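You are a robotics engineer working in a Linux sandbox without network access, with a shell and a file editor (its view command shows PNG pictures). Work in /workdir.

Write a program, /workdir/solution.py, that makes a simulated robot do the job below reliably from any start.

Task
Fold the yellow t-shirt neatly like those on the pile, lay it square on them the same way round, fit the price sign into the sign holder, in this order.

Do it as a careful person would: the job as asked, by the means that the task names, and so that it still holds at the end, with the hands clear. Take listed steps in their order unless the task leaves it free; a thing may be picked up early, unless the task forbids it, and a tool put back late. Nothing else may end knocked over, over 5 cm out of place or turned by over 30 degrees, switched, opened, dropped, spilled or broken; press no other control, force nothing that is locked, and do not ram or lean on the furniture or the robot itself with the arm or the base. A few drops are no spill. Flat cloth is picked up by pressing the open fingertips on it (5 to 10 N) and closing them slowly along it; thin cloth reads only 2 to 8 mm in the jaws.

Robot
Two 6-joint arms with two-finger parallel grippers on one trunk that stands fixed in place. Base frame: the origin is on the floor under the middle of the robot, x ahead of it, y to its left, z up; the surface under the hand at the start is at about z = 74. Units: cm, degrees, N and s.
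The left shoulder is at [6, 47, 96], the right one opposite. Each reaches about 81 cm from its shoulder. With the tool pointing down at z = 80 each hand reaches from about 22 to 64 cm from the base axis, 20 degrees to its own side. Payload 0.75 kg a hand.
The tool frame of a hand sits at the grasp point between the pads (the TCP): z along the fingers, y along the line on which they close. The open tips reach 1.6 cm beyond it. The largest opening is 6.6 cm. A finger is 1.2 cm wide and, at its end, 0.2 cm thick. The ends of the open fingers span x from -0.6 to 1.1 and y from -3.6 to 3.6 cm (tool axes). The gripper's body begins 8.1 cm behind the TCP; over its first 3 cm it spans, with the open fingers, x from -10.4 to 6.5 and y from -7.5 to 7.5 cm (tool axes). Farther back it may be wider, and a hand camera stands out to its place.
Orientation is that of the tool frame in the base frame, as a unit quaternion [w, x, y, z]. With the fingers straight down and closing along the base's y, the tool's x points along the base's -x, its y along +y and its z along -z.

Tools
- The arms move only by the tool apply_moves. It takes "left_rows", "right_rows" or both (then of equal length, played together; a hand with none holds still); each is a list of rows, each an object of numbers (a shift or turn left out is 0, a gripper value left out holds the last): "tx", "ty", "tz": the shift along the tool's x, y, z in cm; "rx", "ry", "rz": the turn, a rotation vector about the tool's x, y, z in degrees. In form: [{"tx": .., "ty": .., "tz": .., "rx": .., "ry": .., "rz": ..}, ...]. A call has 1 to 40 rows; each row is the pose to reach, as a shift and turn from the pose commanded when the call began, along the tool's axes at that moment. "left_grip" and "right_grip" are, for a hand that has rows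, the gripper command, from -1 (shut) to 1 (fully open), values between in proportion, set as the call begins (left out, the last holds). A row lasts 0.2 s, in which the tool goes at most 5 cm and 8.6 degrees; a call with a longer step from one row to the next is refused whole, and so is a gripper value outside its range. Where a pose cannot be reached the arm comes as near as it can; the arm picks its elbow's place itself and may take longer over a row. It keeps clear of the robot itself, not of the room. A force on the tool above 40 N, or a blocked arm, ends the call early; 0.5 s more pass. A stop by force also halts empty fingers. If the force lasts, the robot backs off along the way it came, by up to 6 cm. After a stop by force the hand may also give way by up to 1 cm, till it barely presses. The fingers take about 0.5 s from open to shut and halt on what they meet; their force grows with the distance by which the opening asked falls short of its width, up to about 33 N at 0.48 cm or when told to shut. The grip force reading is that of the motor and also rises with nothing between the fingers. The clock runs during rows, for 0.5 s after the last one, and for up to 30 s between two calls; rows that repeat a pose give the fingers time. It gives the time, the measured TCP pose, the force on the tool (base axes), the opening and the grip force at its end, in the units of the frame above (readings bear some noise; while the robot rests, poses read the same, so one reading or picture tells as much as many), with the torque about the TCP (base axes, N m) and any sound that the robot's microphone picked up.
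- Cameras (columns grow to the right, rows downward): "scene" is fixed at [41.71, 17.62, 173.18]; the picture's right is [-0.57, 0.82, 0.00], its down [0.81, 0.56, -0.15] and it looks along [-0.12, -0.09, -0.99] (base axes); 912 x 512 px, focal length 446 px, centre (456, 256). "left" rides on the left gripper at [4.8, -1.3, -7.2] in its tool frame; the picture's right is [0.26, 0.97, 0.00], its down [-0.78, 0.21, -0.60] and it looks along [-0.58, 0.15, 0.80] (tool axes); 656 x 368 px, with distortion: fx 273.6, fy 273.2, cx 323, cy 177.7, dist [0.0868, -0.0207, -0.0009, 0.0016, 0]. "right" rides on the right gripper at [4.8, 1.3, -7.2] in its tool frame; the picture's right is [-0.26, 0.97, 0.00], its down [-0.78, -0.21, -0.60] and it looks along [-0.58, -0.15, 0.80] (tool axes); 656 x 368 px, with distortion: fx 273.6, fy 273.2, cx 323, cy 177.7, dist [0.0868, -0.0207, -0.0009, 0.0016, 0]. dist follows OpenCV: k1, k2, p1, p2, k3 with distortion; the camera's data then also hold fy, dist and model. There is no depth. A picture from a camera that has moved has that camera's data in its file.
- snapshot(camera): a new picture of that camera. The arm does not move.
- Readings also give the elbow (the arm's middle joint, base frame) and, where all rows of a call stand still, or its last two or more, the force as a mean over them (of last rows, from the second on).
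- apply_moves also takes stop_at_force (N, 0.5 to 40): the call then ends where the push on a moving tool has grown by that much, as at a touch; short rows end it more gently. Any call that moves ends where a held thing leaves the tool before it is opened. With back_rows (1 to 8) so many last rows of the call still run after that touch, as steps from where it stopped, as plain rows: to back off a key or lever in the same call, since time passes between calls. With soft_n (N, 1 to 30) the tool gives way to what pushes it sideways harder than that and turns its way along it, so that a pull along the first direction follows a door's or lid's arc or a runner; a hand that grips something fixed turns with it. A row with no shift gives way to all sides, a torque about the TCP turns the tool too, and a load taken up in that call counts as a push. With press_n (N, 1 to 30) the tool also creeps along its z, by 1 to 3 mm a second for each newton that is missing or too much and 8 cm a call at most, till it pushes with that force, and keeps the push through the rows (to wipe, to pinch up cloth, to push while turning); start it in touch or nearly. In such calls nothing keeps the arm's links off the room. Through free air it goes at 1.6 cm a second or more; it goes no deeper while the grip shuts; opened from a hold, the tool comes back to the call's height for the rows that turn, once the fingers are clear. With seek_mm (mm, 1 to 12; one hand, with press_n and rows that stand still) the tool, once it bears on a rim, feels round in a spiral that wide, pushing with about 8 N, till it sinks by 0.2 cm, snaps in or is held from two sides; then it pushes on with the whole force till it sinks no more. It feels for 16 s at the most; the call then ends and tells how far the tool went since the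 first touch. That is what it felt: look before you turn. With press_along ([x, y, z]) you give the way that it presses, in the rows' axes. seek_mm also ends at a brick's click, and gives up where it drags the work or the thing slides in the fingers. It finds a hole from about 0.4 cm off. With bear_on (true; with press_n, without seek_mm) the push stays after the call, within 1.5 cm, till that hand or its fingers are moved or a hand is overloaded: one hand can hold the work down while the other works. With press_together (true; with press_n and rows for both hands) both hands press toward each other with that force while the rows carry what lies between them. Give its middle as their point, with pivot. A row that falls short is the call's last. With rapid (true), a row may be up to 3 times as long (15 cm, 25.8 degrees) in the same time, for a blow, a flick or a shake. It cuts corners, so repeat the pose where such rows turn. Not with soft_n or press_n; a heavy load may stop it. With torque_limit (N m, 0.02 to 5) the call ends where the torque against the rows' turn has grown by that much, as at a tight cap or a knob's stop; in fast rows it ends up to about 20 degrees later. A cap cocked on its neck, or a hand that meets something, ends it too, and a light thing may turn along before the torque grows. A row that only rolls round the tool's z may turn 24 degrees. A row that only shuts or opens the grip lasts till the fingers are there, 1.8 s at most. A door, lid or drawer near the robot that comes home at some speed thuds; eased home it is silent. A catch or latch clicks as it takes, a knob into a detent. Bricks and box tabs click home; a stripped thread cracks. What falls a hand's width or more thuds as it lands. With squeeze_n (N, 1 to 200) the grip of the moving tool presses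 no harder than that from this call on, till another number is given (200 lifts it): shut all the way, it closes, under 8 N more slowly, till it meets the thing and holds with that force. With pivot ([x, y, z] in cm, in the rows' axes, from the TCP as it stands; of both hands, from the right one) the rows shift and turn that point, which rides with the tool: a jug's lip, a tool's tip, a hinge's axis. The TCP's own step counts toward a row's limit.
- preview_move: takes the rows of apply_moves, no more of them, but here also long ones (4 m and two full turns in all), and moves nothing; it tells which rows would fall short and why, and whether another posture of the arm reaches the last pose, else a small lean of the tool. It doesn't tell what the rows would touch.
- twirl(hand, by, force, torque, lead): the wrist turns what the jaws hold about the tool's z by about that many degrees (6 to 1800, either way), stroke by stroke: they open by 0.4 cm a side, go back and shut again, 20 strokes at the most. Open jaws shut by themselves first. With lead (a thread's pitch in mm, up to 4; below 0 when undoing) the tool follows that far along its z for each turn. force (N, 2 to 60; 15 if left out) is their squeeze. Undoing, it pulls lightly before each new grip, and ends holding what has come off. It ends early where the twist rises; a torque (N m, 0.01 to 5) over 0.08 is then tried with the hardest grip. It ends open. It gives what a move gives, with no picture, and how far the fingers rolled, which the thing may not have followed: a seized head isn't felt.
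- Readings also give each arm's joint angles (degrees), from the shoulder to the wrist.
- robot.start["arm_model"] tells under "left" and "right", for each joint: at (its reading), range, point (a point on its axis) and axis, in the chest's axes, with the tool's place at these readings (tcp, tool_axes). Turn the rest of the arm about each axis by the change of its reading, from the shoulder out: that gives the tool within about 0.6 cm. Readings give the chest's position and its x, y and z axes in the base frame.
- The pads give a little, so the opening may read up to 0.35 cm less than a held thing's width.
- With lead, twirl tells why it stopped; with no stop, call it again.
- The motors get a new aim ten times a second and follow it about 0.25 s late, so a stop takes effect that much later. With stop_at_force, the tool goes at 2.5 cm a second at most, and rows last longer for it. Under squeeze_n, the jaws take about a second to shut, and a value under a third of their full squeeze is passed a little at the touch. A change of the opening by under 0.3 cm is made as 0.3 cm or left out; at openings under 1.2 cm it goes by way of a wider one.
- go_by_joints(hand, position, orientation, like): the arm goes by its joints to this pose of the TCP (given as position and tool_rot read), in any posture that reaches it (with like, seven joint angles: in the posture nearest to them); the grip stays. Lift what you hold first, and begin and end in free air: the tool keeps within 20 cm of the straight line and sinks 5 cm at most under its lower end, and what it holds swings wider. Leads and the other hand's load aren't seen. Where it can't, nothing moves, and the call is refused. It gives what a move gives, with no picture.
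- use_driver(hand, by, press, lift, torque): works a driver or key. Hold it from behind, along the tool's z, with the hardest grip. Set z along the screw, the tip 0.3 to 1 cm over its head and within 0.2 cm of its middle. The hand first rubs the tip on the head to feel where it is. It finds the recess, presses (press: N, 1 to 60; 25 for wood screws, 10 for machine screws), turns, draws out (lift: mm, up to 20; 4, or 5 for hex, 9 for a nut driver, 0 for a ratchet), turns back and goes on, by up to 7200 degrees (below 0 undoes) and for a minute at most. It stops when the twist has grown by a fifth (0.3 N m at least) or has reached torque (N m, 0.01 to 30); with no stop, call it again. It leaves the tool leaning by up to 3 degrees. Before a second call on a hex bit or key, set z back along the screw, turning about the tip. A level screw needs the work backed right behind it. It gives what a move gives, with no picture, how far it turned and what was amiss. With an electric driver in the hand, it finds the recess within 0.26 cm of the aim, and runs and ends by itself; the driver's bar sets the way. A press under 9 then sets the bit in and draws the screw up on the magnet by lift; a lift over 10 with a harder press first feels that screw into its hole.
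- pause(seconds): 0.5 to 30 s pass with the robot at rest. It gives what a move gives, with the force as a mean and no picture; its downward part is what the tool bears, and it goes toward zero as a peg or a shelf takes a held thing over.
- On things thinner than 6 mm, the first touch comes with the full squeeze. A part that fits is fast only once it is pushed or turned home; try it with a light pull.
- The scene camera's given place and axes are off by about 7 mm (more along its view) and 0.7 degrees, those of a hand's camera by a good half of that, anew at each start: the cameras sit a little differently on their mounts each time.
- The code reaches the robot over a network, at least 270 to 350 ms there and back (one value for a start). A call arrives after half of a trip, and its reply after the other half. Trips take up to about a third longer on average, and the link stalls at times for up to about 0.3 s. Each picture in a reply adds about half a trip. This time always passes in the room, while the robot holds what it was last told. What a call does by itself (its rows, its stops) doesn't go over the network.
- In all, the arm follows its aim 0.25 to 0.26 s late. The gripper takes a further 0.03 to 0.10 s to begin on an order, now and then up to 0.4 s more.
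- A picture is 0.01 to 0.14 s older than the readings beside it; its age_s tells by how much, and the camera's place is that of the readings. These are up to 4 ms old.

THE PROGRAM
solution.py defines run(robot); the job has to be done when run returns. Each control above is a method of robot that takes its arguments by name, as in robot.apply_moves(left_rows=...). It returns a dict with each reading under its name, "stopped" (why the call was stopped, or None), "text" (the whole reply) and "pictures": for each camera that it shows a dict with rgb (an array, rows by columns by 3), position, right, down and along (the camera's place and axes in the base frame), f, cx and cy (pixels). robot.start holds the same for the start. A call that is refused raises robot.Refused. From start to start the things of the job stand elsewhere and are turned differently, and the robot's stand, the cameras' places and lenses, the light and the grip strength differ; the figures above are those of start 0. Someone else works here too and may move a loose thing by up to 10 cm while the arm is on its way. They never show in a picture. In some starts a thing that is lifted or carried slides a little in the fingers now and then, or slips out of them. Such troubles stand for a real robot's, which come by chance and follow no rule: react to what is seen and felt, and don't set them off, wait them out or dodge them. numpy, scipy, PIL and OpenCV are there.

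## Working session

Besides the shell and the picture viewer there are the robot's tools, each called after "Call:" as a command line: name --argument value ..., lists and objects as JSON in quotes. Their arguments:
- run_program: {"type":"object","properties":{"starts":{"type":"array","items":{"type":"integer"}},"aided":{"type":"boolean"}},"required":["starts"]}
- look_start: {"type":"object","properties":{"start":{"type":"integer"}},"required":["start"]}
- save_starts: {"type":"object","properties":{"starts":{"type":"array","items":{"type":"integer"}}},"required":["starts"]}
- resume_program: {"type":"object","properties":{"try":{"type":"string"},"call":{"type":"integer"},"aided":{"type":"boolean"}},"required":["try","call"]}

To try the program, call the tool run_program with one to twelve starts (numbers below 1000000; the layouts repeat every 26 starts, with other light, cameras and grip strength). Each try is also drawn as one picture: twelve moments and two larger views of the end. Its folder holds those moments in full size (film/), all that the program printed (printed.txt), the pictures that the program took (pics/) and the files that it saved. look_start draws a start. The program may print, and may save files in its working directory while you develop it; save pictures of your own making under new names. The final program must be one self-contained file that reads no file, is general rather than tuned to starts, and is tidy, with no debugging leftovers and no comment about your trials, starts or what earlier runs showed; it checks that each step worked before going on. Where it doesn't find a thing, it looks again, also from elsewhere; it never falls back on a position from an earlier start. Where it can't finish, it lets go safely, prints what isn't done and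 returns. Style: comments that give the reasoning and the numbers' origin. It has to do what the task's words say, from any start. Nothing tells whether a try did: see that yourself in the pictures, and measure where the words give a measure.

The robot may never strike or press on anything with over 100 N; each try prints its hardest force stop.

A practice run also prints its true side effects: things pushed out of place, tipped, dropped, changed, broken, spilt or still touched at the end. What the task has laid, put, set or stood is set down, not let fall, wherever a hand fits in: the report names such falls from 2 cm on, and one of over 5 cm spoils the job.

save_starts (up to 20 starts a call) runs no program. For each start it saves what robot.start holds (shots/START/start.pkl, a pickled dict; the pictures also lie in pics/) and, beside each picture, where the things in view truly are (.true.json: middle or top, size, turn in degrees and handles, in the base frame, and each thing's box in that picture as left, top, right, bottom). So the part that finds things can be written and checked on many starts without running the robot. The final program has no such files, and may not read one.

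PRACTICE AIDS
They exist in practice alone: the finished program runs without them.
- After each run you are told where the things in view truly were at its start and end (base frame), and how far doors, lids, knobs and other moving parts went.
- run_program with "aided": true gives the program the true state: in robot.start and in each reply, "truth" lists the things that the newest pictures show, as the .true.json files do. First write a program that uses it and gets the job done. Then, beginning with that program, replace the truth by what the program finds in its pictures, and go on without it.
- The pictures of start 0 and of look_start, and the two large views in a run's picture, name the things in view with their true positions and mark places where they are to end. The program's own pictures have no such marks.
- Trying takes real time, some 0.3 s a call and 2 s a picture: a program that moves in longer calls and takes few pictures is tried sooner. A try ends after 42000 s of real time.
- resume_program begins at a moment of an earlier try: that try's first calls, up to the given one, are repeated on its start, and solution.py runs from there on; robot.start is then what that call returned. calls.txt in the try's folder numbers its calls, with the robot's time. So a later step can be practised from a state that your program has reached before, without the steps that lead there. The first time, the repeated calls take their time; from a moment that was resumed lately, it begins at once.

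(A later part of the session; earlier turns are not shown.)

```bash
cd /workdir; cat src/p3.py src/p4.py
```

```text
# ---------------------------------------------------------------- pictures

class Camera:
    """The camera of a picture, shifted and turned from where the picture says it is."""

    def __init__(self, picture, shift=np.zeros(3), turn=Rot.identity()):
        self.position = np.array(picture["position"], float) + shift
        self.axes = turn.apply([picture["right"], picture["down"], picture["along"]])
        self.focal = vec(picture["f"], picture.get("fy", picture["f"]))
        self.centre = vec(picture["cx"], picture["cy"])
        self.dist = picture.get("dist")

    def project(self, points):
        own = (points - self.position) @ self.axes.T
        xy = own[..., :2] / np.maximum(own[..., 2:], 1e-3)
        if self.dist is not None:
            k1, k2, p1, p2, k3 = self.dist
            x, y = xy[..., 0], xy[..., 1]
            r2 = np.minimum(x * x + y * y, 3.0)       # the model folds back beyond the picture
            radial = 1 + k1 * r2 + k2 * r2 ** 2 + k3 * r2 ** 3
            xy = np.stack([x * radial + 2 * p1 * x * y + p2 * (r2 + 2 * x * x),
                           y * radial + p1 * (r2 + 2 * y * y) + 2 * p2 * x * y], -1)
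        return xy * self.focal + self.centre


class View(Camera):
    """A picture, sorted into the colours of the job."""

    def __init__(self, picture, shift=np.zeros(3), turn=Rot.identity()):
        super().__init__(picture, shift, turn)
        # Colour ratios are taken relative to the green table's, which cancels the camera's
        # colour cast and most of the shadows.
        rgb = cv2.GaussianBlur(picture["rgb"].astype(np.float32), (0, 0), 0.7)
        r, g, b = np.moveaxis(np.log(rgb + 4), -1, 0)
        ratios = np.stack([r - g, b - g, g], -1)
        greenish = (r - g < -0.1) & (b - g < -0.05) & (rgb[..., 1] > 50)
        table_colour = np.median(ratios[greenish], axis=0) if greenish.mean() > 0.02 else vec(-0.19, -0.25, 4.8)
        red, blue, light = np.moveaxis(ratios - table_colour, -1, 0).astype(np.float32)
        # Clusters as (red, blue): table (0, 0), cloth (0.4, -0.4), holder (0.7, -0.05), sign and
        # robot (0.3, 0.2), the print's mountain (0.1, 0.6) and sun (1.05, -0.15).
        neutral = ramp(blue + 0.5 * red, 0.08, 0.26) * ramp(red, 0.60, 0.45) * ramp(blue - red, 0.45, 0.30)
        self.maps = {
            "table": ramp(red, 0.26, 0.10) * ramp(red, -0.26, -0.16) * ramp(blue, 0.20, 0.10),
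            "cloth": ramp(red, 0.12, 0.30) * ramp(blue + 1.3 * np.maximum(red - 0.42, 0), -0.05, -0.25),
            "holder": ramp(red, 0.25, 0.55) * ramp(blue, -0.32, -0.20) * ramp(light, -0.15, -0.35),
            "grey": neutral * ramp(light, 0.25, 0.05),
            "sign": ramp(red, 0.06, 0.24) * ramp(red, 0.60, 0.45) * ramp(blue, -0.15, -0.02) * ramp(light, -0.1, -0.4),
            "mountain": ramp(blue, 0.35, 0.50) * ramp(light, -1.0, -0.8),
            "sun": ramp(red, 0.75, 0.90) * ramp(light, -0.65, -0.50),
            "light": light,
        }

    def sample(self, colour, points):
        """How much the picture shows of a colour at these points; NaN where they are out of view."""
        uv = self.project(points)
        return ndimage.map_coordinates(self.maps[colour], [uv[..., 1], uv[..., 0]], order=1, cval=np.nan)

    def sees(self, points):
        return ~np.isnan(self.sample("table", points))


class Chart:
    """A grid over the ground that the arms can reach, to see pictures as from straight above."""
    STEP = 0.25
    POINTS = np.stack(np.meshgrid(np.arange(15, 95, STEP), np.arange(-50, 75, STEP), 0.0, indexing="ij"), -1)[:, :, 0]

    @classmethod
    def of(cls, view, colour, z):
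        return view.sample(colour, cls.POINTS + UP * z)

    @classmethod
    def cells(cls, points):
        cells = np.round((points - cls.POINTS[0, 0])[..., :2] / cls.STEP).astype(np.int32)
        return np.clip(cells, 0, np.array(cls.POINTS.shape[:2], np.int32) - 1)

    @classmethod
    def read(cls, chart, points):
        return chart[tuple(np.moveaxis(cls.cells(points), -1, 0))]

    @classmethod
    def blobs(cls, mask, least):
        """The connected parts of at least that area (cm2), each as its points, largest first."""
        labels, count = ndimage.label(mask)
        sizes = np.bincount(labels.ravel(), minlength=count + 1) * cls.STEP ** 2
        return [cls.POINTS[labels == k] for k in np.argsort(-sizes) if k and sizes[k] >= least]


class Outline:
    """The edge of an upright prism, to be matched against the edge of a colour in a picture.

    corners run counter-clockwise in the thing's own frame. A side that faces the camera ends in
    the picture at the thing's foot, any other at its top.
    """

    def __init__(self, colour, corners, foot, top, closed=True, spacing=0.5):
        corners = np.array(corners, float)
        points, normals = [], []
        for a, b in list(zip(corners, np.roll(corners, -1, 0)))[:None if closed else -1]:
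            count = max(1, round(np.linalg.norm(b - a) / spacing))
            points += [[*(a + (b - a) * (i + 0.5) / count), 0] for i in range(count)]
            normals += [unit(vec(b[1] - a[1], a[0] - b[0], 0))] * count
        self.colour, self.foot, self.top = colour, foot, top
        self.corners, self.points, self.normals = np.pad(corners, ((0, 0), (0, 1))), np.array(points), np.array(normals)

    def edge(self, view, place):
        """Points along the edge as the camera sees it, and the outward directions there."""
        points = place.to_base(self.points)
        normals = place.to_base(self.normals) - place.origin
        points[:, 2] = np.where(np.sum((view.position - points) * normals, -1) > 0, self.foot, self.top)
        return points, normals

    def contrast(self, view, place, band):
        """Per edge point, the colour's share just inside minus just outside; NaN if unseen."""
        points, normals = self.edge(view, place)
        steps = np.array([-1, -0.6, -0.2, 0.2, 0.6, 1])[:, None, None] * band
        shares = view.sample(self.colour, points + normals * steps)
        return shares[:3].mean(0) - shares[3:].mean(0)

    def match(self, view, place, band):
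        """The share of the edge that is in view, and its mean contrast there."""
        contrast = self.contrast(view, place, band)
        seen = ~np.isnan(contrast)
        return seen.mean(), contrast[seen].mean() if seen.any() else 0.0


class Block(Outline):
    """The outline of a small box, whose upright edges are a large part of what is seen."""

    def edge(self, view, place):
        rays = np.vstack([place.to_base(self.corners + UP * z) for z in (self.foot, self.top)]) - view.position
        level = view.position + rays * (self.top - view.position[2]) / rays[:, 2:]
        hull = level[cv2.convexHull(level[:, :2].astype(np.float32), returnPoints=False).ravel()]
        sides = np.roll(hull, -1, 0) - hull
        lengths = np.linalg.norm(sides, axis=1)
        along = (np.arange(len(self.points)) + 0.5) / len(self.points) * lengths.sum()
        side = np.searchsorted(np.cumsum(lengths), along)
        ahead = sides[side] / lengths[side, None]
        return hull[side] + ahead * (along - (np.cumsum(lengths) - lengths)[side])[:, None], np.cross(ahead, UP)


def descend(cost, start, steps):
    start = np.array(start, float)
    simplex = np.vstack([start, start + np.diag(steps)])
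    return minimize(cost, start, method="Nelder-Mead",
                    options={"initial_simplex": simplex, "xatol": 0.01, "fatol": 0.01})


def fit(view, outlines, guesses, bands):
    """The place, near one of the guesses, where the outlines match best; bands narrow in turn."""
    def cost(x, band):
        return -sum(np.nansum(outline.contrast(view, Place(x, x[2]), band)) for outline in outlines)

    size = np.linalg.norm(outlines[0].points, axis=1).mean()
    found = sorted(([*guess.origin[:2], guess.heading] for guess in guesses), key=lambda x: cost(x, bands[0]))[:4]
    for band in bands:
        fits = [descend(lambda x: cost(x, band), x, [band, band, np.degrees(band / size)]) for x in found]
        found = [min(fits, key=lambda result: result.fun).x]
    return Place(found[0], found[0][2])


def box(long, wide):
    return [(-long / 2, -wide / 2), (long / 2, -wide / 2), (long / 2, wide / 2), (-long / 2, wide / 2)]


def mirrored(right_half):
    return right_half + [(ahead, -left) for ahead, left in right_half[::-1]]


def print_outlines(neck, z):
    """The sun and the blue mountain on the chest, for a shirt with its neck points that far ahead."""
    sun = [(neck - 12 + 1.5 * np.cos(a), -2.35 + 1.5 * np.sin(a)) for a in np.arange(12) * np.pi / 6]
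    mountain = [(neck - 17.2, 0.3), (neck - 15.3, -0.6), (neck - 13, 1.0), (neck - 13, 2.4), (neck - 17.2, 5.2)]
    return [Outline("sun", sun, z, z), Outline("mountain", mountain, z, z)]


# A folded shirt from above, about the middle of its box, collar ahead.
FOLDED = mirrored([(-11, -4), (-10.3, -8.4), (0, -8.9), (8.8, -9), (9.6, -6.9), (11, -5.1), (9.9, -2)])
PILE_LOOK = [Outline("cloth", FOLDED, TABLE + 1, PILE_TOP - 0.3), *print_outlines(11, PILE_TOP)]
# The spread shirt's lower half, about the middle of its hem.
FLAT_LOOK = [Outline("cloth", [(20, 15.5), (0, 15.5), (0, -15.5), (20, -15.5)], TABLE, TABLE + 0.4, closed=False)]
# The shirt doubled across, about the middle of that fold: the fold; the shoulders and the print.
NECK = 21.5
FOLD_LOOK = [Outline("cloth", [(6, 15.5), (0, 15.5), (0, -15.5), (6, -15.5)], TABLE, TABLE + 1, closed=False)]
CHEST_LOOK = [Outline("cloth", mirrored([(NECK - 4.5, -15), (NECK - 2.2, -8), (NECK, -5), (NECK - 1, -2)]),
                      TABLE, TABLE + 0.7, closed=False), *print_outlines(NECK, TABLE + 1)]
HOLDER_LOOK = [Block("holder", box(HOLDER_LONG, HOLDER_WIDE), TABLE + 0.5, HOLDER_TOP, spacing=0.25)]
# The lower half of the standing sign mirrors the table's green.
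SIGN_LOOK = [Block("sign", box(SIGN_WIDE, SIGN_THICK), TABLE + SIGN_HIGH / 2, TABLE + SIGN_HIGH, spacing=0.2)]
FALLEN_SIGN_LOOK = [Block("sign", box(SIGN_WIDE, SIGN_HIGH), TABLE + SIGN_THICK / 2, TABLE + SIGN_THICK, spacing=0.3)]


def fingertip_offset(view, empty, tip, along):
    """Where a picture shows the shut fingers' tip, less where it is read; None if it is hidden.

    The fingers are the grey wedge that the picture without hands doesn't show.
    """
    ray = tip - view.position
    place = Place(tip, heading_of(along - ray * along[2] / ray[2]))
    steps = np.arange(-6, 6, 0.1)
    own = np.stack(np.meshgrid(steps, steps, tip[2], indexing="ij"), -1)[:, :, 0]
    points = place.to_base(own)
    labels, count = ndimage.label(ndimage.binary_opening(view.sample("grey", points) - empty.sample("grey", points) > 0.4))
    if not count:
        return None
    wedge = own[labels == np.bincount(labels.ravel())[1:].argmax() + 1]
    back = wedge[:, 0].max() - wedge[:, 0]
    end = wedge[back < 0.25].mean(0)
    # The wedge widens by 0.9 cm for each cm; the gripper's body, if it hides the tip, is blunt.
    widths = [np.ptp(wedge[back < depth, 1]) for depth in (0.55, 1.55)]
    if widths[0] > 1.3 or not 0.8 < widths[1] < 3 or not view.sees(place(end[0] + 1, end[1], tip[2])[None])[0]:
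        return None
    return place(end[0] + 0.3, end[1]) - place.origin


def fit_errors(picture, sightings):
    """The errors of the scene camera (shift, turn) and of both arms, from sightings of fingertips.

    A sighting is (hand, pose as read, the tip's pixel). An arm's waist and forearm are read
    wrongly by angles that cancel at the tip when the tool points down, 64 cm from the waist's
    axis and 20 cm from the forearm's; with a straight wrist the tip is up to 3 cm off.
    """
    def misfit(x):
        camera = Camera(picture, x[:3], Rot.from_rotvec(x[3:6], degrees=True))
        errors = dict(zip(HANDS, x[6:].reshape(2, 4)))
        terms = [x[:6] / vec(0.6, 0.6, 1.0, 0.6, 0.6, 0.6)]
        for waist, roll, dx, dy in errors.values():
            terms.append([waist / 1.3, (roll + 3.2 * waist) / 0.6, dx / 0.3, dy / 0.3])
        for hand, read, pixel in sightings:
            point, turn = true_pose(hand, read, errors[hand])
            tip = point + TIP * turn.apply(UP)
            off = (camera.project(tip) - pixel) / camera.focal * (camera.position - tip)[2] / 0.15
            terms.append(off / (1 + off @ off / 9) ** 0.25)       # a stray sighting counts less
        return np.concatenate(terms)

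    x = least_squares(misfit, np.zeros(14)).x
    return (x[:3], Rot.from_rotvec(x[3:6], degrees=True)), dict(zip(HANDS, x[6:].reshape(2, 4)))


# ---------------------------------------------------------------- finding things

def table_top(view, z=TABLE):
    """The part of the chart at height z that has the table behind it."""
    green = Chart.blobs(Chart.of(view, "table", z) > 0.5, 30)
    mask = np.zeros(Chart.POINTS.shape[:2], np.uint8)
    if green:
        cells = Chart.cells(np.vstack([part for part in green if len(part) > len(green[0]) / 8]))
        cv2.fillConvexPoly(mask, cv2.convexHull(cells[:, ::-1].copy()), 1)
    return mask > 0


def best_small_thing(view, looks, blobs, band):
    """Fit each look to each blob. Gives the place and look that stand out best, or None."""
    found = []
    for blob in blobs:
        for look in looks:
            place = fit(view, look, [Place(blob.mean(0), heading) for heading in range(0, 180, 15)], (2 * band, band))
            seen, contrast = look[0].match(view, place, 2 * band)
            points, normals = look[0].edge(view, place)
            on_table = np.nanmean(view.sample("table", points + normals)) if seen else 0
            if seen > 0.7 and contrast > 0.48 and on_table > 0.4:
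                found.append((contrast + 0.3 * on_table, place, look))
    return max(found, key=lambda option: option[0])[1:] if found else None


def find_holder(view):
    brown = ndimage.binary_opening(Chart.of(view, "holder", HOLDER_TOP) > 0.5) & table_top(view, HOLDER_TOP)
    brown &= distance("right", Chart.POINTS) < 85
    blobs = [blob for blob in Chart.blobs(brown, 8) if len(blob) * Chart.STEP ** 2 < 70]
    found = best_small_thing(view, [HOLDER_LOOK], blobs, 0.4)
    return found and Place(found[0].origin, nearest_turn(found[0].heading, 90))


def find_sign(view, holder):
    """The sign's place and whether it stands; None if it isn't seen."""
    dark = (Chart.of(view, "sign", TABLE + 4) > 0.5) & ndimage.binary_erosion(table_top(view, TABLE + 4), iterations=2)
    dark &= (holder.outside(Chart.POINTS, HOLDER_LONG, HOLDER_WIDE) > 0) & (distance("right", Chart.POINTS) < 85)
    blobs = [blob for blob in Chart.blobs(ndimage.binary_opening(dark), 2.5) if len(blob) * Chart.STEP ** 2 < 45]
    found = best_small_thing(view, [SIGN_LOOK, FALLEN_SIGN_LOOK], blobs, 0.35)
    return found and (found[0], found[1] is SIGN_LOOK)


def find_pile(view, near=None):
    """The pile's place, collar ahead: anywhere, or within 12 cm of where it was."""
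    cloth = ndimage.binary_fill_holes(Chart.of(view, "cloth", PILE_TOP) > 0.5)
    spots = Chart.POINTS[::8, ::8][ndimage.binary_dilation(cloth, iterations=16)[::8, ::8]]
< truncated lines 287-291 >
...r.origin) < 12]
    if not guesses:
        return None
    place = fit(view, PILE_LOOK, guesses, (2, 1, 0.5))
    seen, contrast = PILE_LOOK[0].match(view, place, 1)
    return place if seen > 0.3 and contrast > 0.4 else None


def around(place, spread, turn):
    """Places within that many cm and degrees of a place."""
    steps = np.arange(-spread, spread + 0.1, 2)
    return [Place(place(ahead, left), place.heading + angle)
            for ahead in steps for left in steps for angle in np.arange(-turn, turn + 0.1, 6)]


def loose_cloth(view, pile):
    """The points of the table that the loose shirt covers in the picture, or None."""
    cloth = ndimage.binary_opening(ndimage.binary_fill_holes(Chart.of(view, "cloth", TABLE) > 0.5), iterations=2)
    hidden = np.zeros(cloth.shape, np.uint8)
    corners = np.pad(box(PILE_LONG + 2, PILE_WIDE + 2), ((0, 0), (0, 1)))
    rays = np.vstack([pile.to_base(corners + UP * z) for z in (TABLE, PILE_TOP)]) - view.position
    shadow = view.position + rays * (TABLE - view.position[2]) / rays[:, 2:]
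    cv2.fillConvexPoly(hidden, cv2.convexHull(Chart.cells(shadow)[:, ::-1].copy()), 1)
    blobs = Chart.blobs(cloth & (hidden == 0) & table_top(view), 25)
    return blobs[0] if blobs else None


def sleeve_ends(cloth):
    """The right and the left sleeve's end: the two points of the cloth that lie farthest apart."""
    hull = cloth[cv2.convexHull(cloth[:, :2].astype(np.float32), returnPoints=False).ravel()]
    gaps = np.linalg.norm(hull[:, None] - hull, axis=-1)
    return sorted(hull[list(np.unravel_index(gaps.argmax(), gaps.shape))], key=lambda end: end[1])


def whole_in_view(view, cloth):
    return all(view.sees(cloth + way(heading) * 1.5 + UP * TABLE).all() for heading in (0, 90, 180, 270))


def blob_near(view, colour, z, point, radius):
    """The largest patch of a colour whose middle is near a point, or None."""
    blobs = Chart.blobs(Chart.of(view, colour, z) > 0.5, 2)
    return next((blob for blob in blobs if np.linalg.norm(blob.mean(0) - at(point, 0)) < radius), None)


def find_flat(view, guess):
    """The middle of the hem, if the shirt lies spread out and face up about there."""
    place = fit(view, FLAT_LOOK, around(guess, 8, 18), (2, 1, 0.5))
    seen, contrast = FLAT_LOOK[0].match(view, place, 1)
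    mountain = blob_near(view, "mountain", TABLE + 1, place(27, 2.5), 7)
    log('FLAT', guess, place, seen, contrast, None if mountain is None else np.percentile(place.to_own(mountain)[:, :2], [5, 50], axis=0).ravel())  #DEV
    if seen < 0.5 or contrast < 0.4 or mountain is None:
        return None
    # The mountain's foot is 25.5 cm from the hem, unless the hem is tucked under.
    return place if np.percentile(place.to_own(mountain)[:, 0], 5) > 22 else None


def find_doubled(view, guess):
    """The middles of the fold and of the neck, if the shirt lies neatly doubled about there."""
    rough = around(fit(view, FOLD_LOOK + CHEST_LOOK, around(guess, 6, 12), (2,)), 2, 0)
    fold, chest = fit(view, FOLD_LOOK, rough, (1, 0.5)), fit(view, CHEST_LOOK, rough, (1, 0.5))
    neck = Place(chest(NECK), chest.heading)
    length, aside, _ = fold.to_own(neck.origin)
    matches = [FOLD_LOOK[0].match(view, fold, 1), CHEST_LOOK[0].match(view, chest, 1)]
    log('DOUBLED', guess, fold, length, aside, neck.heading - fold.heading, np.ravel(matches))  #DEV
    good = all(seen > 0.5 and contrast > 0.3 for seen, contrast in matches) and 19 < length < 25.5 and abs(aside) < 4.5
    return (fold, neck) if good else None


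# ---------------------------------------------------------------- planning

# The shirt is doubled across first. Both long folds then come from one move: it hangs from its
# right crease and is laid on the pile with a turn of direction at the left crease.
HALF = 21.8                     # from the hem to the cross fold, half the shirt's length
SEAM = 13.8                     # from the middle to the pinches at the side seams
SLEEVE = 22.3                   # from the middle to the pinches at the sleeves' ends
CREASE = 9.3                    # from the middle to the long folds, half the pile's width
NEAR_PINCH, FAR_PINCH = 2.5, 17.3   # from the cross fold to the pinches on the right crease
TRAIL = 27.0                    # the doubled shirt is laid over this way, so that it trails flat


def other(hand):
    return HANDS[1 - HANDS.index(hand)]


def offsets(heading, aheads, lefts):
    """Offsets in a thing's frame as an array that can be added to many origins at once."""
    return np.array([way(heading) * ahead + way(heading + 90) * left for ahead in aheads for left in lefts])[:, None]


class Room:
    """The table and what stands on it: tells where the shirt can be laid and pinched."""
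    GRID = np.stack(np.meshgrid(np.arange(20.0, 72), np.arange(-25.0, 52), 0.0, indexing="ij"), -1).reshape(-1, 3)

    def __init__(self, view, holder, sign, pile):
        self.holder, self.sign, self.pile = holder, sign, pile
        table = table_top(view)
        self.edge = Chart.POINTS[table][:, 0].min()
        self.unseen = ~view.sees(Chart.POINTS + UP * TABLE)
        self.off_table = ~table & ~self.unseen
        cloth = ndimage.binary_dilation(ndimage.binary_fill_holes(Chart.of(view, "cloth", TABLE) > 0.5), iterations=8)
        clutter = table & ~cloth & (Chart.of(view, "table", TABLE) < 0.3) & (self.to_pile(Chart.POINTS) > 2)
        clutter &= (self.to_holder(Chart.POINTS) > 3) & (self.to_sign(Chart.POINTS) > 4)
        clutter = ndimage.binary_opening(clutter, iterations=5)
        self.gaps = ndimage.distance_transform_edt(~clutter) * Chart.STEP if clutter.any() else np.full(table.shape, 99.0)

    def with_things(self, **places):
        room = copy.copy(self)
        vars(room).update(places)
        return room

    def to_pile(self, points):
        return self.pile.outside(points, PILE_LONG, PILE_WIDE)

    def to_holder(self, points):
        return self.holder.outside(points, HOLDER_LONG, HOLDER_WIDE)

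    def to_sign(self, points):
        return np.linalg.norm((points - self.sign.origin)[..., :2], axis=-1) - SIGN_WIDE / 2

    def to_clutter(self, points):
        return Chart.read(self.gaps, points)

    def height(self, points, margin=0.0):
        """The top of whatever is at these points, or within the margin of them."""
        return np.select([self.to_clutter(points) <= margin, self.to_sign(points) < margin,
                          self.to_pile(points) < margin, self.to_holder(points) < margin],
                         [TABLE + 10, TABLE + SIGN_HIGH, PILE_TOP, HOLDER_TOP], TABLE)

    def pinch_room(self, hand, points):
        """The room to spare (cm) for a pinch at these points; below 0 there is none."""
        surface = np.where(self.to_pile(points) < 0, PILE_TOP, TABLE)
        out = distance(hand, points)
        back = (SHOULDER[hand] - points) * vec(1, 1, 0) / out[..., None]
        best = -9.0
        for tilt in (0, 20, 30, 40, 47):
            sin, cos = np.sin(np.radians(tilt)), np.cos(np.radians(tilt))
            z = surface + TIP * cos + 0.5 * sin
            spare = reach(z, tilt) + TIP * sin - out - 1.3
            for behind in (8.1, 11.1):            # the gripper's body, 6.5 cm deep, must clear things
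                under = points + back * ((behind + TIP) * sin + 6.5 * cos)
                spare = np.where(z + behind * cos - 6.5 * sin < self.height(under, 2.5) + 1, -9, spare)
            best = np.maximum(best, spare)
        return np.minimum.reduce([best, np.abs(self.to_pile(points)) - 3.5, self.to_holder(points) - 4.5,
                                  self.to_sign(points) - 8, self.to_clutter(points) - 6,
                                  points[..., 0] - self.edge - 3, out - 24])

    def heap_place(self):
        """Where the heap's right sleeve should lie, with the heap to the left of it."""
        body = self.GRID + offsets(0, (-7, 7), (7, 14, 21))
        spare = np.minimum.reduce([self.pinch_room("right", self.GRID), self.to_pile(self.GRID) - 3.5,
                                   self.to_pile(body).min(0), self.to_holder(body).min(0), body[..., 0].min(0) - self.edge])
        cost = np.linalg.norm(self.GRID - vec(self.edge + 12, 14, 0), axis=1) - 5 * np.minimum(spare, 3)
        return self.GRID[(cost + 30 * Chart.read(self.unseen, body).mean(0)).argmin()]

    def flat_place(self):
        """The cost of the best place for the spread shirt, and that place: the middle of its hem."""
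        right_room = np.minimum(self.pinch_room("right", self.GRID), self.to_pile(self.GRID) - 3.5)
        seams, right_room, options = self.GRID[right_room > -2], right_room[right_room > -2], []
        for heading in range(-75, 21, 5):
            u, v = way(heading), way(heading + 90)
            hem = seams + v * SEAM - u * HALF
            body = hem + offsets(heading, (0, 7, 14, 22), (-16, -8, 0, 8, 16))
            overhang = self.edge - body[..., 0].min(0)
            spare = np.minimum.reduce([
                right_room, self.pinch_room("left", seams + 2 * SEAM * v), self.to_pile(body).min(0) - 1,
                self.to_holder(body).min(0) - 1, 8 - overhang,
                self.to_clutter(hem + offsets(heading, (0, 16, 32), (-20, 0, 20))).min(0) - 2,
                self.to_sign(hem + offsets(heading, (22, 31), (-SLEEVE, -10, 0))).min(0) - 8,
                reach(108) - 1 - distance("right", hem - 3 * u - SLEEVE * v),
                reach(82) - distance("left", hem + 30 * u + SLEEVE * v)])
            cost = (-3 * np.minimum(spare, 2.5) - 10 * np.minimum(spare, 0) + 0.5 * np.maximum(overhang, 0)
                    + 6 * Chart.read(self.unseen, body).mean(0) + abs(heading) / 30)
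            options.append((cost.min(), heading, Place(hem[cost.argmin()], heading)))
        return min(options)[::2]

    def doubled_place(self, far):
        """Likewise for the doubled shirt, the middle of its fold, if that hand takes the shoulder."""
        near_room = self.pinch_room(other(far), self.GRID)
        nears, near_room, options = self.GRID[near_room > 0], near_room[near_room > 0], []
        for heading in range(-85, 46, 5):
            u, v = way(heading), way(heading + 90)
            fold = nears + v * CREASE - u * NEAR_PINCH
            shoulder = fold - v * CREASE + u * FAR_PINCH
            body = fold + np.vstack([offsets(heading, (0, 22), (-15, -8, 0, 8, 15)),
                                     offsets(heading, (7, 14), (-22, -15, -8, 0, 8, 15, 22))])
            swept = np.vstack([body, fold + offsets(heading, (TRAIL + 2,), (-20, -10, 0, 10, 20))])
            spares = [near_room, self.pinch_room(far, shoulder), self.to_sign(swept).min(0) - 4,
                      self.to_clutter(swept).min(0) - 2]
            for hand, side in zip(HANDS, (1, -1)):
                seam = fold + v * SEAM * side + u
                spares += [reach(self.height(seam, 3) + 5) - distance(hand, seam), distance(hand, seam) - 20,
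                           reach(98) - distance(hand, seam + u * TRAIL), seam[:, 0] - self.edge + 1,
                           self.to_sign(seam) - 10]
            spare = np.minimum.reduce(spares)
            cost = (-3 * np.minimum(spare, 2) - 10 * np.minimum(spare, 0) + 8 * (self.to_pile(body) < 0).mean(0)
                    + 2 * (self.to_holder(body).min(0) < 2) + 12 * (body[..., 0] < self.edge).mean(0)
                    + 6 * Chart.read(self.unseen, body).mean(0) + abs(heading - self.pile.heading) / 40
                    + 1.5 * (self.to_pile(shoulder) < 0) + 3 * (self.to_pile(nears) < 0))
            options.append((cost.min(), heading, Place(fold[cost.argmin()], heading)))
        return min(options)[::2]

    @staticmethod
    def lay_room(origins, heading, far):
        """The reach to spare for laying the shirt on a pile there, that hand at the collar's end."""
        spares = []
        for hand, along in ((far, FAR_PINCH), (other(far), NEAR_PINCH)):
            for left, longest in ((-CREASE, reach(83, 55)), (11, reach(97.5)), (-5, reach(116))):
                point = origins + way(heading) * (along - PILE_LONG / 2) + way(heading + 90) * left
                spares.append(longest - distance(hand, point))
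        return np.minimum.reduce(spares)

    def can_drag(self, goals, heading):
        """Whether the pile gets to these origins, and that heading, without meeting anything."""
        corners = lambda origins, angle: origins + offsets(angle, np.linspace(-11.5, 11.5, 9), np.linspace(-9.5, 9.5, 8))
        gaps = lambda points: np.minimum.reduce([self.to_holder(points), self.to_sign(points) - 1, self.to_clutter(points)]).min(0)
        least = min(1.2, gaps(corners(self.pile.origin, self.pile.heading))[0])
        free = ~Chart.read(self.off_table, goals + offsets(heading, (-9, 9), (-7, 7))).any(0)
        for share in (0.2, 0.4, 0.6, 0.8, 1):
            free &= gaps(corners(self.pile.origin + (goals - self.pile.origin) * share,
                                 self.pile.heading + (heading - self.pile.heading) * share)) >= least
        return free

    def plan(self):
        """The cost of the best plan, its hand for the collar's end, and where the pile has to stand."""
        shifts = np.stack(np.meshgrid(np.arange(-16.0, 4), np.arange(-16.0, 19), 0.0), -1).reshape(-1, 3)
        goals, lengths, options = self.pile.origin + shifts, np.linalg.norm(shifts, axis=1), []
        for far in HANDS:
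            for turn in (0, -9, 9, -18, 18, -28, -45, -60, -75):
                heading = self.pile.heading + turn
                effort = lengths * 0.3 + abs(turn) / 10 + max(abs(turn) - 28, 0) / 10
                effort += 1.5 * (effort > 0) + 3.0 * ((lengths > MAY_STAY[0] - 0.5) | (abs(turn) > MAY_STAY[1]))
                # A dragged pile ends about 1 cm off its goal.
                good = self.lay_room(goals, heading, far) > 0.2 + (effort > 0) * 0.8
                if good.any():
                    good[good] = self.can_drag(goals[good], heading)
                if good.any():
                    best = np.where(good, effort, np.inf).argmin()
                    pile = Place(goals[best], heading)
                    # An arm that comes along the crease is in the other hand's way.
                    crossing = abs(bearing(far, pile(6, -CREASE)) - heading)
                    options.append((effort[best] + max(30 - crossing, 0) / 4, far, pile))
        plans = []
        for effort, far, pile in sorted(options, key=lambda option: option[0])[:5]:
            room = self.with_things(pile=pile)
            plans.append((effort + room.flat_place()[0] + room.doubled_place(far)[0], far, pile))
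        return min(plans, key=lambda plan: plan[0], default=(np.inf, None, None))

    def sign_aside(self):
        """A place for the sign that is out of the way: at the table's edge, to the holder's right."""
        return Place(vec(self.edge + 4.5, self.holder.origin[1] - 12, 0), self.holder.heading)
```

```bash
cd /workdir; cat src/p5.py src/dev.py dev/e18.py
```

```text
# ---------------------------------------------------------------- the job

SIDES = {"left": 1, "right": -1}
PRESS = 15


class Job:
    def __init__(self, robot):
        self.robot, self.arms = robot, Arms(robot)
        self.camera_error = ()
        self.room = self.home = self.far = self.last_view = None

    # ------------------------------------------------------------ looking

    def picture(self, camera):
        return self.robot.snapshot(camera=camera)["pictures"][camera]

    def scene(self):
        return View(self.picture("scene"), *self.camera_error)

    def hand_view(self, hand):
        picture = self.picture(hand)
        (read, read_turn), (true, true_turn) = self.arms.reading(hand), self.arms.pose(hand)
        turn, lens = true_turn * read_turn.inv(), np.array(picture["position"]) - read
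        return View(picture, true + turn.apply(lens) - read - lens, turn)

    def views(self, *spots):
        """The scene with the hands out of it; then, if more is asked for, each spot from a hand."""
        self.arms.park()
        self.last_view = self.scene()
        yield self.last_view
        for spot in spots:
            hand = min(HANDS, key=lambda hand: distance(hand, spot))
            # The camera sees past the fingers best some 20 cm ahead of a hand held this high.
            out = way(bearing(hand, spot)) * max(distance(hand, spot) - 20, 24)
            self.arms.go(hand, radial(hand, at(SHOULDER[hand] + out, 112), 10), jaws=6.6, hold=2)
            view = self.hand_view(hand)
            self.arms.park()
            yield view

    def search(self, finder, *spots):
        return next((found for found in map(finder, self.views(*spots)) if found is not None), None)

    def find(self, what, finder, *spots):
        found = self.search(finder, *spots)
        if found is None:
            raise Trouble(f"the {what} is not to be seen")
        return found

    def disturbed(self):
        """Whether there now is cloth where the last look showed bare table: someone has moved it."""
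        bare = ndimage.binary_erosion(Chart.of(self.last_view, "table", TABLE) > 0.5, iterations=3)
        area = np.sum(bare & (Chart.of(self.scene(), "cloth", TABLE) > 0.5)) * Chart.STEP ** 2
        log('DISTURBED', area)  #DEV
        return area > 12

    def calibrate(self):
        """Show the shut fingertips to the scene camera, to make arms and camera agree."""
        arms, picture = self.arms, self.picture("scene")
        empty, sightings = View(picture), []
        # Wrists bent down and up by turns, which tells the forearm's error from the waist's.
        for count, (z, dx, dy, least) in enumerate([(104, 8, 10, 30), (104, -4, 10, 30), (94, -4, 10, 85), (94, 8, 10, 85),
                                                    (98, 2, 14, 85), (108, 2, 7, 60)]):
            if count >= 4 and all(sum(seen[0] == hand for seen in sightings) >= 3 for hand in HANDS):
                break
            axis = empty.axes[2]
            middle = np.clip(empty.position + axis * (z - empty.position[2]) / axis[2], (36, -6, z), (46, 12, z))
            poses = {}
            for hand, side in SIDES.items():
                point = middle + vec(dx, dy * side, 0)
                # Seen from less than 60 degrees off its length, the gripper hides its fingertips.
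                tilts = [tilt for tilt in range(least, 90, 5)
                         if aim(bearing(hand, point), tilt).apply(UP) @ unit(point - empty.position) < 0.5]
                poses[hand] = radial(hand, point, min(tilts, default=90))
            arms.move({hand: [pose] for hand, pose in poses.items()}, dict.fromkeys(HANDS, 0), hold=2)
            view = self.scene()
            for hand in HANDS:
                point, turn = arms.reading(hand)
                tip = point + TIP * turn.apply(UP)
                offset = fingertip_offset(view, empty, tip, turn.apply(UP))
                if offset is not None:
                    sightings.append((hand, (point, turn), view.project(tip + offset)))
        self.camera_error, errors = fit_errors(picture, sightings)
        log('CAL', len(sightings), self.camera_error[0], self.camera_error[1].as_rotvec(degrees=True), *errors.values())  #DEV
        for hand in HANDS:
            arms.set_errors(hand, errors[hand])

    def survey(self):
        """Find the holder, the sign and the pile, and map the table."""
        ahead = [vec(x, y, 0) for x in (40, 60) for y in (-15, 15)]
        holder = self.find("sign holder", find_holder, *ahead)
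        sign, _ = self.find("sign", lambda view: find_sign(view, holder), holder(-10), holder(-10, -12), holder(10))
        self.home = self.find("pile", find_pile, *ahead[::-1])
        self.room = Room(self.last_view, holder, sign, self.home)
        log('SURVEY', holder, sign, self.home, 'edge', self.room.edge)  #DEV

    def check_things(self):
        """Note where pile and sign are in the last view, in case someone has moved them."""
        room, view = self.room, self.last_view
        sign, pile = find_sign(view, room.holder), find_pile(view, room.pile)
        if sign:
            room.sign = sign[0]
        if pile and not pile.near(room.pile, 1.5, 8):
            log('PILE MOVED', room.pile, pile)  #DEV
            self.home = Place(self.home.origin + pile.origin - room.pile.origin,
                              self.home.heading + pile.heading - room.pile.heading)
            room.pile = pile

    def hover(self, points):
        """Bring the hands over these points. False if things were moved since the last look."""
        self.arms.move({hand: [radial(hand, at(point, 93))] for hand, point in points.items()})
        return not self.disturbed()

    # ------------------------------------------------------------ the pile

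    def stroke_pile(self, goal, top):
        """Press both hands on the pile, as far apart as they reach, and draw it along."""
        arms, pile = self.arms, self.room.pile
        grid = np.array([(ahead, left, top) for ahead in range(-8, 9) for left in range(-6, 7)])
        starts, ends = pile.to_base(grid), goal.to_base(grid)
        beyond = {hand: np.maximum(np.maximum(distance(hand, starts), distance(hand, ends)) - 70.5, 0) for hand in HANDS}
        spans = starts[:, None] - starts
        score = (np.linalg.norm(spans, axis=-1) + 0.2 * spans[..., 1] - 4 * (beyond["left"][:, None] + beyond["right"])
                 - 0.3 * np.linalg.norm((grid[:, None] + grid)[..., :2], axis=-1))
        picks = dict(zip(HANDS, np.unravel_index(score.argmax(), score.shape)))
        tilts = {hand: max(level(hand, point, bearing(hand, point) + 90, 15)[1] for point in (starts[k], ends[k]))
                 for hand, k in picks.items()}
        pressing = {"press_n": PRESS, "press_along": aim(0, np.mean(list(tilts.values()))).inv().apply(-UP).tolist()}
        turn, routes = wrap(goal.heading - pile.heading), {}
        for hand, k in picks.items():
            points = [Place(pile.origin + (goal.origin - pile.origin) * share, pile.heading + turn * share)(*grid[k])
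                      for share in np.linspace(0, 1, 7)]
            points.append(points[-1] + 0.9 * unit(points[-1] - points[-2]))     # the soft arms trail by that
            routes[hand] = [touching(point, bearing(hand, point), tilts[hand]) for point in points]
        log('STROKE', [grid[k][:2] for k in picks.values()], tilts)  #DEV
        if not self.hover({hand: starts[k] for hand, k in picks.items()}):
            return False
        arms.touch_down({hand: route[0] for hand, route in routes.items()}, 3)
        arms.play({hand: [arms.aimed[hand]] * 5 for hand in HANDS}, **pressing)
        arms.move({hand: [(point + arms.aimed[hand][0] - route[0][0], rotation) for point, rotation in route[1:]]
                   for hand, route in routes.items()}, step=1.2, hold=2, **pressing)
        arms.lift(HANDS, 8)
        return True

    def move_pile(self, goal, top, good_enough):
        """Draw the pile to the goal, by strokes that turn it by 40 degrees at most."""
        room = self.room
        for _ in range(4):
            if good_enough(room.pile):
                return
            turn = wrap(goal.heading - room.pile.heading)
            share = 1 / np.ceil(abs(turn) / 40 + 0.01)
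            stop = Place(room.pile.origin + (goal.origin - room.pile.origin) * share, room.pile.heading + turn * share)
            if self.stroke_pile(stop, top):
                room.pile = self.find("pile", lambda view: find_pile(view, stop), stop.origin)
                log('PILE want', stop, 'got', room.pile)  #DEV
            else:
                next(self.views())
                self.check_things()
        if not good_enough(room.pile):
            raise Trouble("the pile does not follow the fingers")

import time, pickle, sys
_F=open('log.txt','w'); _T0=time.time(); _N=[0]
def log(*a): print(*[np.round(x,2) if isinstance(x,(np.ndarray,float)) else x for x in a],file=_F,flush=True)
Place.__repr__=lambda s:'(%.1f %.1f h%.1f)'%(s.origin[0],s.origin[1],s.heading)
def _note(s,hands):
    L=s.reply; f=sys._getframe(1)
    while isinstance(f.f_locals.get('self'),Arms) and f.f_code.co_name not in('park',): f=f.f_back
    extra=[l[:150] for l in L['text'].split('\n') if l and not l.startswith(('clock','left_','right_','chest','stops so far')) and 'joints allow' not in l]
    log(f"[{_N[0]} {f.f_code.co_name} t={L['clock']} w={time.time()-_T0:.0f}]",' | '.join(f"{h[0]} {np.round(L[h+'_position'],1)} e{np.round(s.lag(h),1)} F{np.round(L[h+'_ft_force']).astype(int)} o{L[h+'_opening']} g{L[h+'_grip_force']} q{np.round(L[h+'_joint angles'][3:]).astype(int)}" for h in hands),extra or '')
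Arms.note=_note
_play=Arms.play
def play(self,rows,*a,**k):
    for h,p in rows.items():
        m=min(posture(h,*q)[0] for q in p)
        if m<0: log('   REACH',_N[0]+1,h,round(m,1))
    return _play(self,rows,*a,**k)
Arms.play=play
TRUTH={}
class Spy:
    def __init__(s,r): s.r=r; s.start=r.start; s.Refused=r.Refused; s.keep(r.start); s.saved=[]; s.last=r.start
    def keep(s,res):
        T={}
        for t in res.get('truth') or []: T.setdefault(t['name'],[]).append(t)
        TRUTH.update(T); return T
    def __getattr__(s,k):
        def f(**a):
            res=getattr(s.r,k)(**a); _N[0]+=1
            if 'left_position' in res: s.last=res
            if k=='snapshot':
                T=s.keep(res); s.saved.append({'n':_N[0],'camera':a['camera'],'truth':T,**{q:v for q,v in s.last.items() if q not in('pictures','truth','text')}}); pickle.dump(s.saved,open('snaps.pkl','wb'))
                log('  snap',_N[0],a['camera'],*([('own',t['own_corners'],t['neck'],t['top_z']) for t in T.get('yellow t-shirt',[])] if a['camera']=='scene' else [(t['centre'],t['yaw'],t['tilt']) for t in T.get('price sign',[])]),*[(t['centre'][:2],t['yaw']+90) for t in T.get('folded yellow t-shirt',[])])
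            return res
        return f
def run(robot):
    try: main(Spy(robot))
    except Exception as e:
        import traceback; log(traceback.format_exc()); print('EXC',repr(e)[:200])
def main(robot):
    robot.start=dict(robot.pause(seconds=0.5)); j=Job(robot); b=j.arms; b.park(); j.scene()
    def pile():
        t=max(TRUTH['folded yellow t-shirt'],key=lambda t:t['centre'][2]) if 'folded yellow t-shirt' in TRUTH else None
        return Place(vec(*t['centre']),t['yaw']+90) if t else None
    def report(tag):
        TRUTH.pop('folded yellow t-shirt',None); b.park(); v=j.scene(); P=pile(); t=TRUTH['yellow t-shirt'][0]; F=find_pile(v)
        log('STATE',tag,P,F,t); P=P or F
        log('   REL',P.to_own(np.array(t['own_corners']+[t['neck'],t['centre']]))[:,:2].ravel()); return P
    def drag(hand,start,d,force,jaws=3):
        tilt=max(level(hand,p,bearing(hand,p)+90,10)[1] for p in (start,start+d))
        b.go(hand,radial(hand,at(start,93))); b.touch_down({hand:touching(start,bearing(hand,start),tilt)},jaws)
        b.play({hand:[b.aimed[hand]]*6},**b.pressing(hand,force)); off=b.aimed[hand][0]-touching(start,bearing(hand,start),tilt)[0]
        p,R=touching(start+d,bearing(hand,start),tilt); b.go(hand,(p+off,R),step=1,hold=1,**b.pressing(hand,force)); b.lift([hand],8)
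    def push(hand,start,d):
        h=heading_of(d); hd=bearing(hand,start)+np.clip(wrap(h-bearing(hand,start)),-30,30); tilt=max(level(hand,p,hd+90,20)[1] for p in (start,start+d))
        b.go(hand,radial(hand,at(start,93))); b.go(hand,touching(start+UP*5,hd,tilt),touching(start,hd,tilt),jaws=0,step=2.5)
        b.go(hand,touching(start+d,hd,tilt),step=1,hold=1); b.go(hand,touching(start+d-unit(d)*2,hd,tilt),step=2); b.lift([hand],10)
    P=report('start')
    drag('left',P(0,0,80.5),vec(3,-7,0),8); P=report('drag')
    push('right',P(-2,-12,75.6),P.left*9); P=report('push')
```

View /workdir/runs/027_start24/film.png

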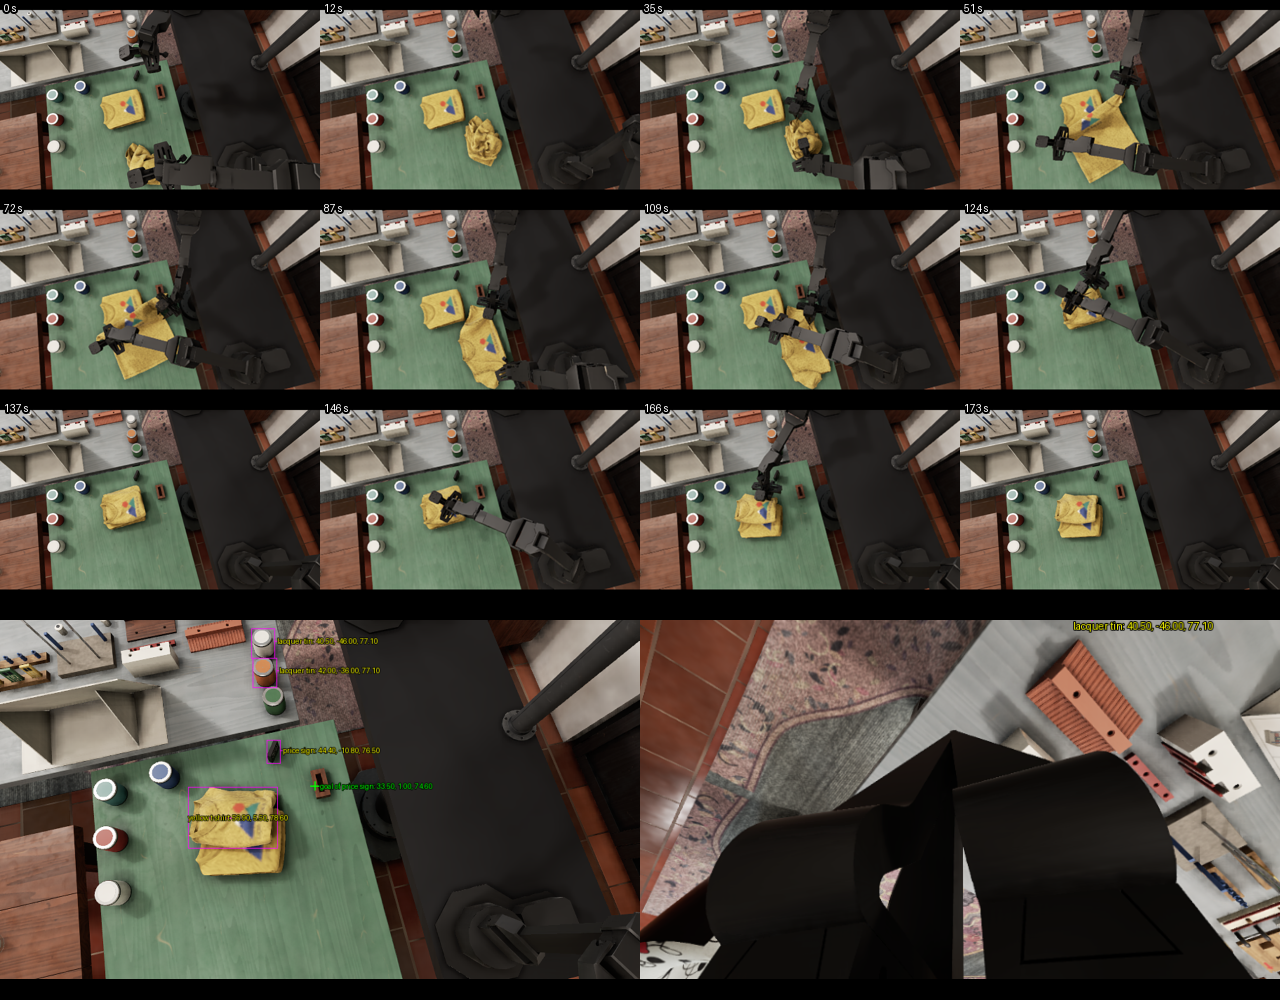

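```bash
cd /workdir; python3 -c "
from PIL import Image
ims=[Image.open(f'runs/027_start24/pics/{n}_scene.png') for n in ('076','087','096')]
print(ims[0].size)
W=Image.new('RGB',(1440,440))
for i,im in enumerate(ims): W.paste(im.crop((220,150,460,370)).resize((480,440),Image.LANCZOS),(480*i,0))
W.save('view/a.jpg',quality=88)
"; ls runs/023_start*/ | head -20; cat dev/e11.py
```

```text
(912, 512)
runs/023_start19/:
calls.txt
film
film.png
log.txt
pics
printed.txt
snaps.pkl
solution.py

runs/023_start20/:
calls.txt
film
film.png
log.txt
pics
printed.txt
snaps.pkl
solution.py

def pinch(b,spots,width=4.0,above=7,force=6):
    """spots: hand -> (point on the surface, closing heading)"""
    W={}; hd={}
    for h,(p,closing) in spots.items():
        R,hd[h]=level(h,p,closing,margin=1.,z=p[2]); t=R.apply([0,0,1.]); q=p-1.6*t+UP*0.5*np.hypot(*t[:2])
        W[h]=[(q+UP*k,leaned(h,q+UP*k,R,.6)) for k in (above,2.4,.7)]
    b.move({h:w[:2] for h,w in W.items()},{h:grip(width) for h in W},tag='over')
    e={h:b.pose(h)[0]-b.cmd[h][0] for h in W}
    b.move({h:[(w[2][0]-e[h]*A(1,1,0)-UP*.4,w[2][1])] for h,w in W.items()},step=.8,tag='down')
    for h in W:
        kw=dict(press_n=force,press_along=[float(x) for x in b.cmd[h][1].inv().apply(-UP)])
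        b.path({h:[b.cmd[h]]*5},tag='press',**kw)
        b.path({h:[b.cmd[h]]},{h:-1},tag='shut',**kw)
    b.holding(W)
    return hd
def spread(b,room):
    hx,hy=room.holder[:2]
    t=b.shirt(); o=np.array(t['own_corners']); c=np.array(t['centre'])
    e=room.ease('right',GRID); k=(np.linalg.norm(GRID-A(hx+3,min(hy+24,16),0),axis=1)+100*(room.to_pile(GRID)<0)-5*np.minimum(e,2.5)).argmin(); T=GRID[k][:2]; a=ang(o[2]-c); b.log('T',T,e[k])
    p=v3(c,77); _,R=held('left',p)
    b.move({'right':[(A(26,-22,105),aim(50,15))],'left':[(p+UP*14,leaned('left',p+UP*14,R))]})
    b.go('left',(p,R),tag='in'); b.jaws({'left':1.4})
    q=v3(T-11.0*hdir(-100)[:2],77.5); RT=Rot.from_euler('z',-100-a,degrees=True)*aim(bearing('left',p),0)
    b.go('left',(q,RT),tag='slide'); b.jaws({'left':4.3})
    t=b.park(['left'],14); o=np.array(t['own_corners']); c=np.array(t['centre'])
    pr=o[2][:2]-unit((o[2]-c)[:2])*0.8; d=unit((o[3]-c)[:2]); pl=o[3][:2]+d*0.2
    b.move({'right':[held('right',v3(pr,92))],'left':[held('left',v3(pl,92))]})
    pinch(b,{'right':(v3(pr,74.2),bearing('right',pr)+90),'left':(v3(pl,74.2),ang(d)+90)})
    hd={'left':None,'right':None}; S=22.3
    b.move({'right':[held('right',A(42,8,z),lo=15) for z in (84,92,99)],'left':[held('left',A(44,22,110),lo=20),held('left',A(43,19,125),lo=50),held('left',A(42,16,139),lo=84)]},hold=2,tag='hang'); b.holding()
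    b.path({h:[(b.cmd[h][0]+A(dx,0,0),leaned(h,b.cmd[h][0]+A(dx,0,0),b.cmd[h][1])) for dx in (4,6,2,-3,-6,-2,3,6,2,0,0,0)] for h in SH},tag='shake',rapid=True)
    _,H,U,m=plan_flat(room); u=hdir(U); l=hdir(U+90); b.log('flat',H,U,m)
    def at(s,z): return H+u*s-l*S+UP*max(z,83),H+u*s+l*S+UP*z
    b.move({'right':[held('right',A(40,4,108),lo=15),held('right',at(2,116)[0],lo=15)],'left':[held('left',A(50,33,132),lo=66),held('left',at(2,115)[1],lo=20)]},hold=3,tag='level'); b.holding()
    P=[at(s,z) for s,z in [(0,109),(0,107.5),(6,104),(26,84),(29,81)]]
    b.carry({'right':[p[0] for p in P],'left':[p[1] for p in P]},hd,lo={'right':15},step=3,tag='layfwd'); b.holding()
    b.jaws({h:4 for h in SH})
    return b.park(),U
def double(b,room,t,far,side):
    o=np.array(t['own_corners']); o[:,2]=0; l=unit(o[0]-o[1]); u=A(l[1],-l[0],0); w=np.linalg.norm(o[0]-o[1]); b.log('hem',w,ang(u))
    if w<27: raise Exception('hem short')
    Q=(o[0]+o[1])/2+u*20.3+UP*74.2; S=13.8; P={'right':Q-l*S,'left':Q+l*S}
    b.move({h:[held(h,v3(P[h],90))] for h in SH})
    hd=pinch(b,{h:(P[h],ang(u)) for h in SH},3.5); a0=ang(u)
    _,F,U,m=plan_double(room,far,side); u=hdir(U); l=hdir(U+90); b.log('double',F,U,m)
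    def go(P,**kw):
        b.move({'right':[held('right',v3(c-hdir(k+90)*S,z),lo=15) for c,k,z in P],'left':[held('left',v3(c+hdir(k+90)*S,z),hd['left']+k-a0) for c,k,z in P]},**kw)
    z0=float(room.height(np.stack([F+l*S,F-l*S]),3).max()); z1=float(room.height(np.stack([F+u*20+l*j for j in(-9,0,9)])).mean())
    go([(Q+hdir(a0)*3,a0,88),(Q+hdir(a0)*6,a0,105)],step=3.5,tag='up')
    go([(F+u*22,U,z1+28)],step=3.5,hold=3,tag='over'); b.holding(); b.snap(); b.shirt()
    go([(F+u*22,U,z1+23.5),(F+u*2,U,z0+5.5),(F,U,z0+4)],step=2.5,tag='layback')
    F=v3((b.pose('left')[0]+b.pose('right')[0])/2,0)
    b.jaws({h:3.5 for h in SH})
    return b.park(),F,U
def place(b,room,t,F,U,far,side):
    near='left' if far=='right' else 'right'; n=v3(t['neck'],0); u=hdir(U); l=hdir(U+90); b.log('neck',(n-F)@u,(n-F)@l,'hem',[np.round([(v3(c,0)-F)@u,(v3(c,0)-F)@l],1) for c in t['own_corners']])
    P={near:F+l*side*CREASE+u*1.5,far:F+u*ALONG+l*((n-F)@l+side*CREASE)}
    P={h:v3(p,float(room.height(p))+.4) for h,p in P.items()}
    b.move({h:[held(h,v3(P[h],92))] for h in SH})
    pinch(b,{h:(P[h],U+bearing(h,room.pile)+90-room.pu) for h in SH},4)
    span=np.linalg.norm((P[far]-P[near])[:2]); u1=hdir(room.pu); l1=hdir(room.pu+90)*side; N=room.pile-u1*9.7; B=v3(P[near],0)
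    def pose(h,p,k):
        hd=bearing(h,p); s=1 if h=='right' else -1
        if h==far and s*wrap(hd-k)<40:
            for d in (40,35,30,25,20):
                q=held(h,p,k+s*d,lo=15)
                if s*wrap(hd-k)<d and posture(h,*q)[0]>.5 and 0: return q
        return held(h,p,lo=15)
    def go(W,**kw): return b.move({near:[pose(near,v3(c,z),k) for c,k,z in W],far:[pose(far,v3(c+hdir(k)*span,z),k) for c,k,z in W]},**kw)
    a0=ang(P[far]-P[near]); a=room.pu
    go([(B-l*side*1,a0,86),(B-l*side*5,a0,100),(B-l*side*2,(a0+a)/2,117)],step=3.5,tag='up'); b.holding()
    go([(N+l1*5,a,117)],step=3,hold=4,tag='over'); b.holding(); b.snap(); b.shirt()
    go([(N+l1*5.5,a,PILE+34.5),(N+l1*1,a,PILE+30.5),(N-l1*10.5,a,PILE+19.5)],step=2.5,tag='lay1'); b.snap(); b.shirt()
    go([(N+l1*7,a,PILE+5),(N+l1*9.5,a,PILE+4)],step=2.5,tag='lay2')
    b.jaws({h:2.5 for h in SH}); b.park()
def main(b):
    pile=max(b.thing('folded yellow t-shirt'),key=lambda t:t['centre'][2])
    room=Room(b.thing('sign holder')[0]['top'],b.thing('price sign')[0]['centre'],pile['centre'],pile['yaw']+90)
    far,side=min((('left',-1),('right',-1),('right',1)),key=lambda k:room.short(*k)+(k[1]>0)*2); b.log(far,side,room.short(far,side))
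    t,U=spread(b,room); t,F,U=double(b,room,t,far,side); place(b,room,t,F,U,far,side)
```

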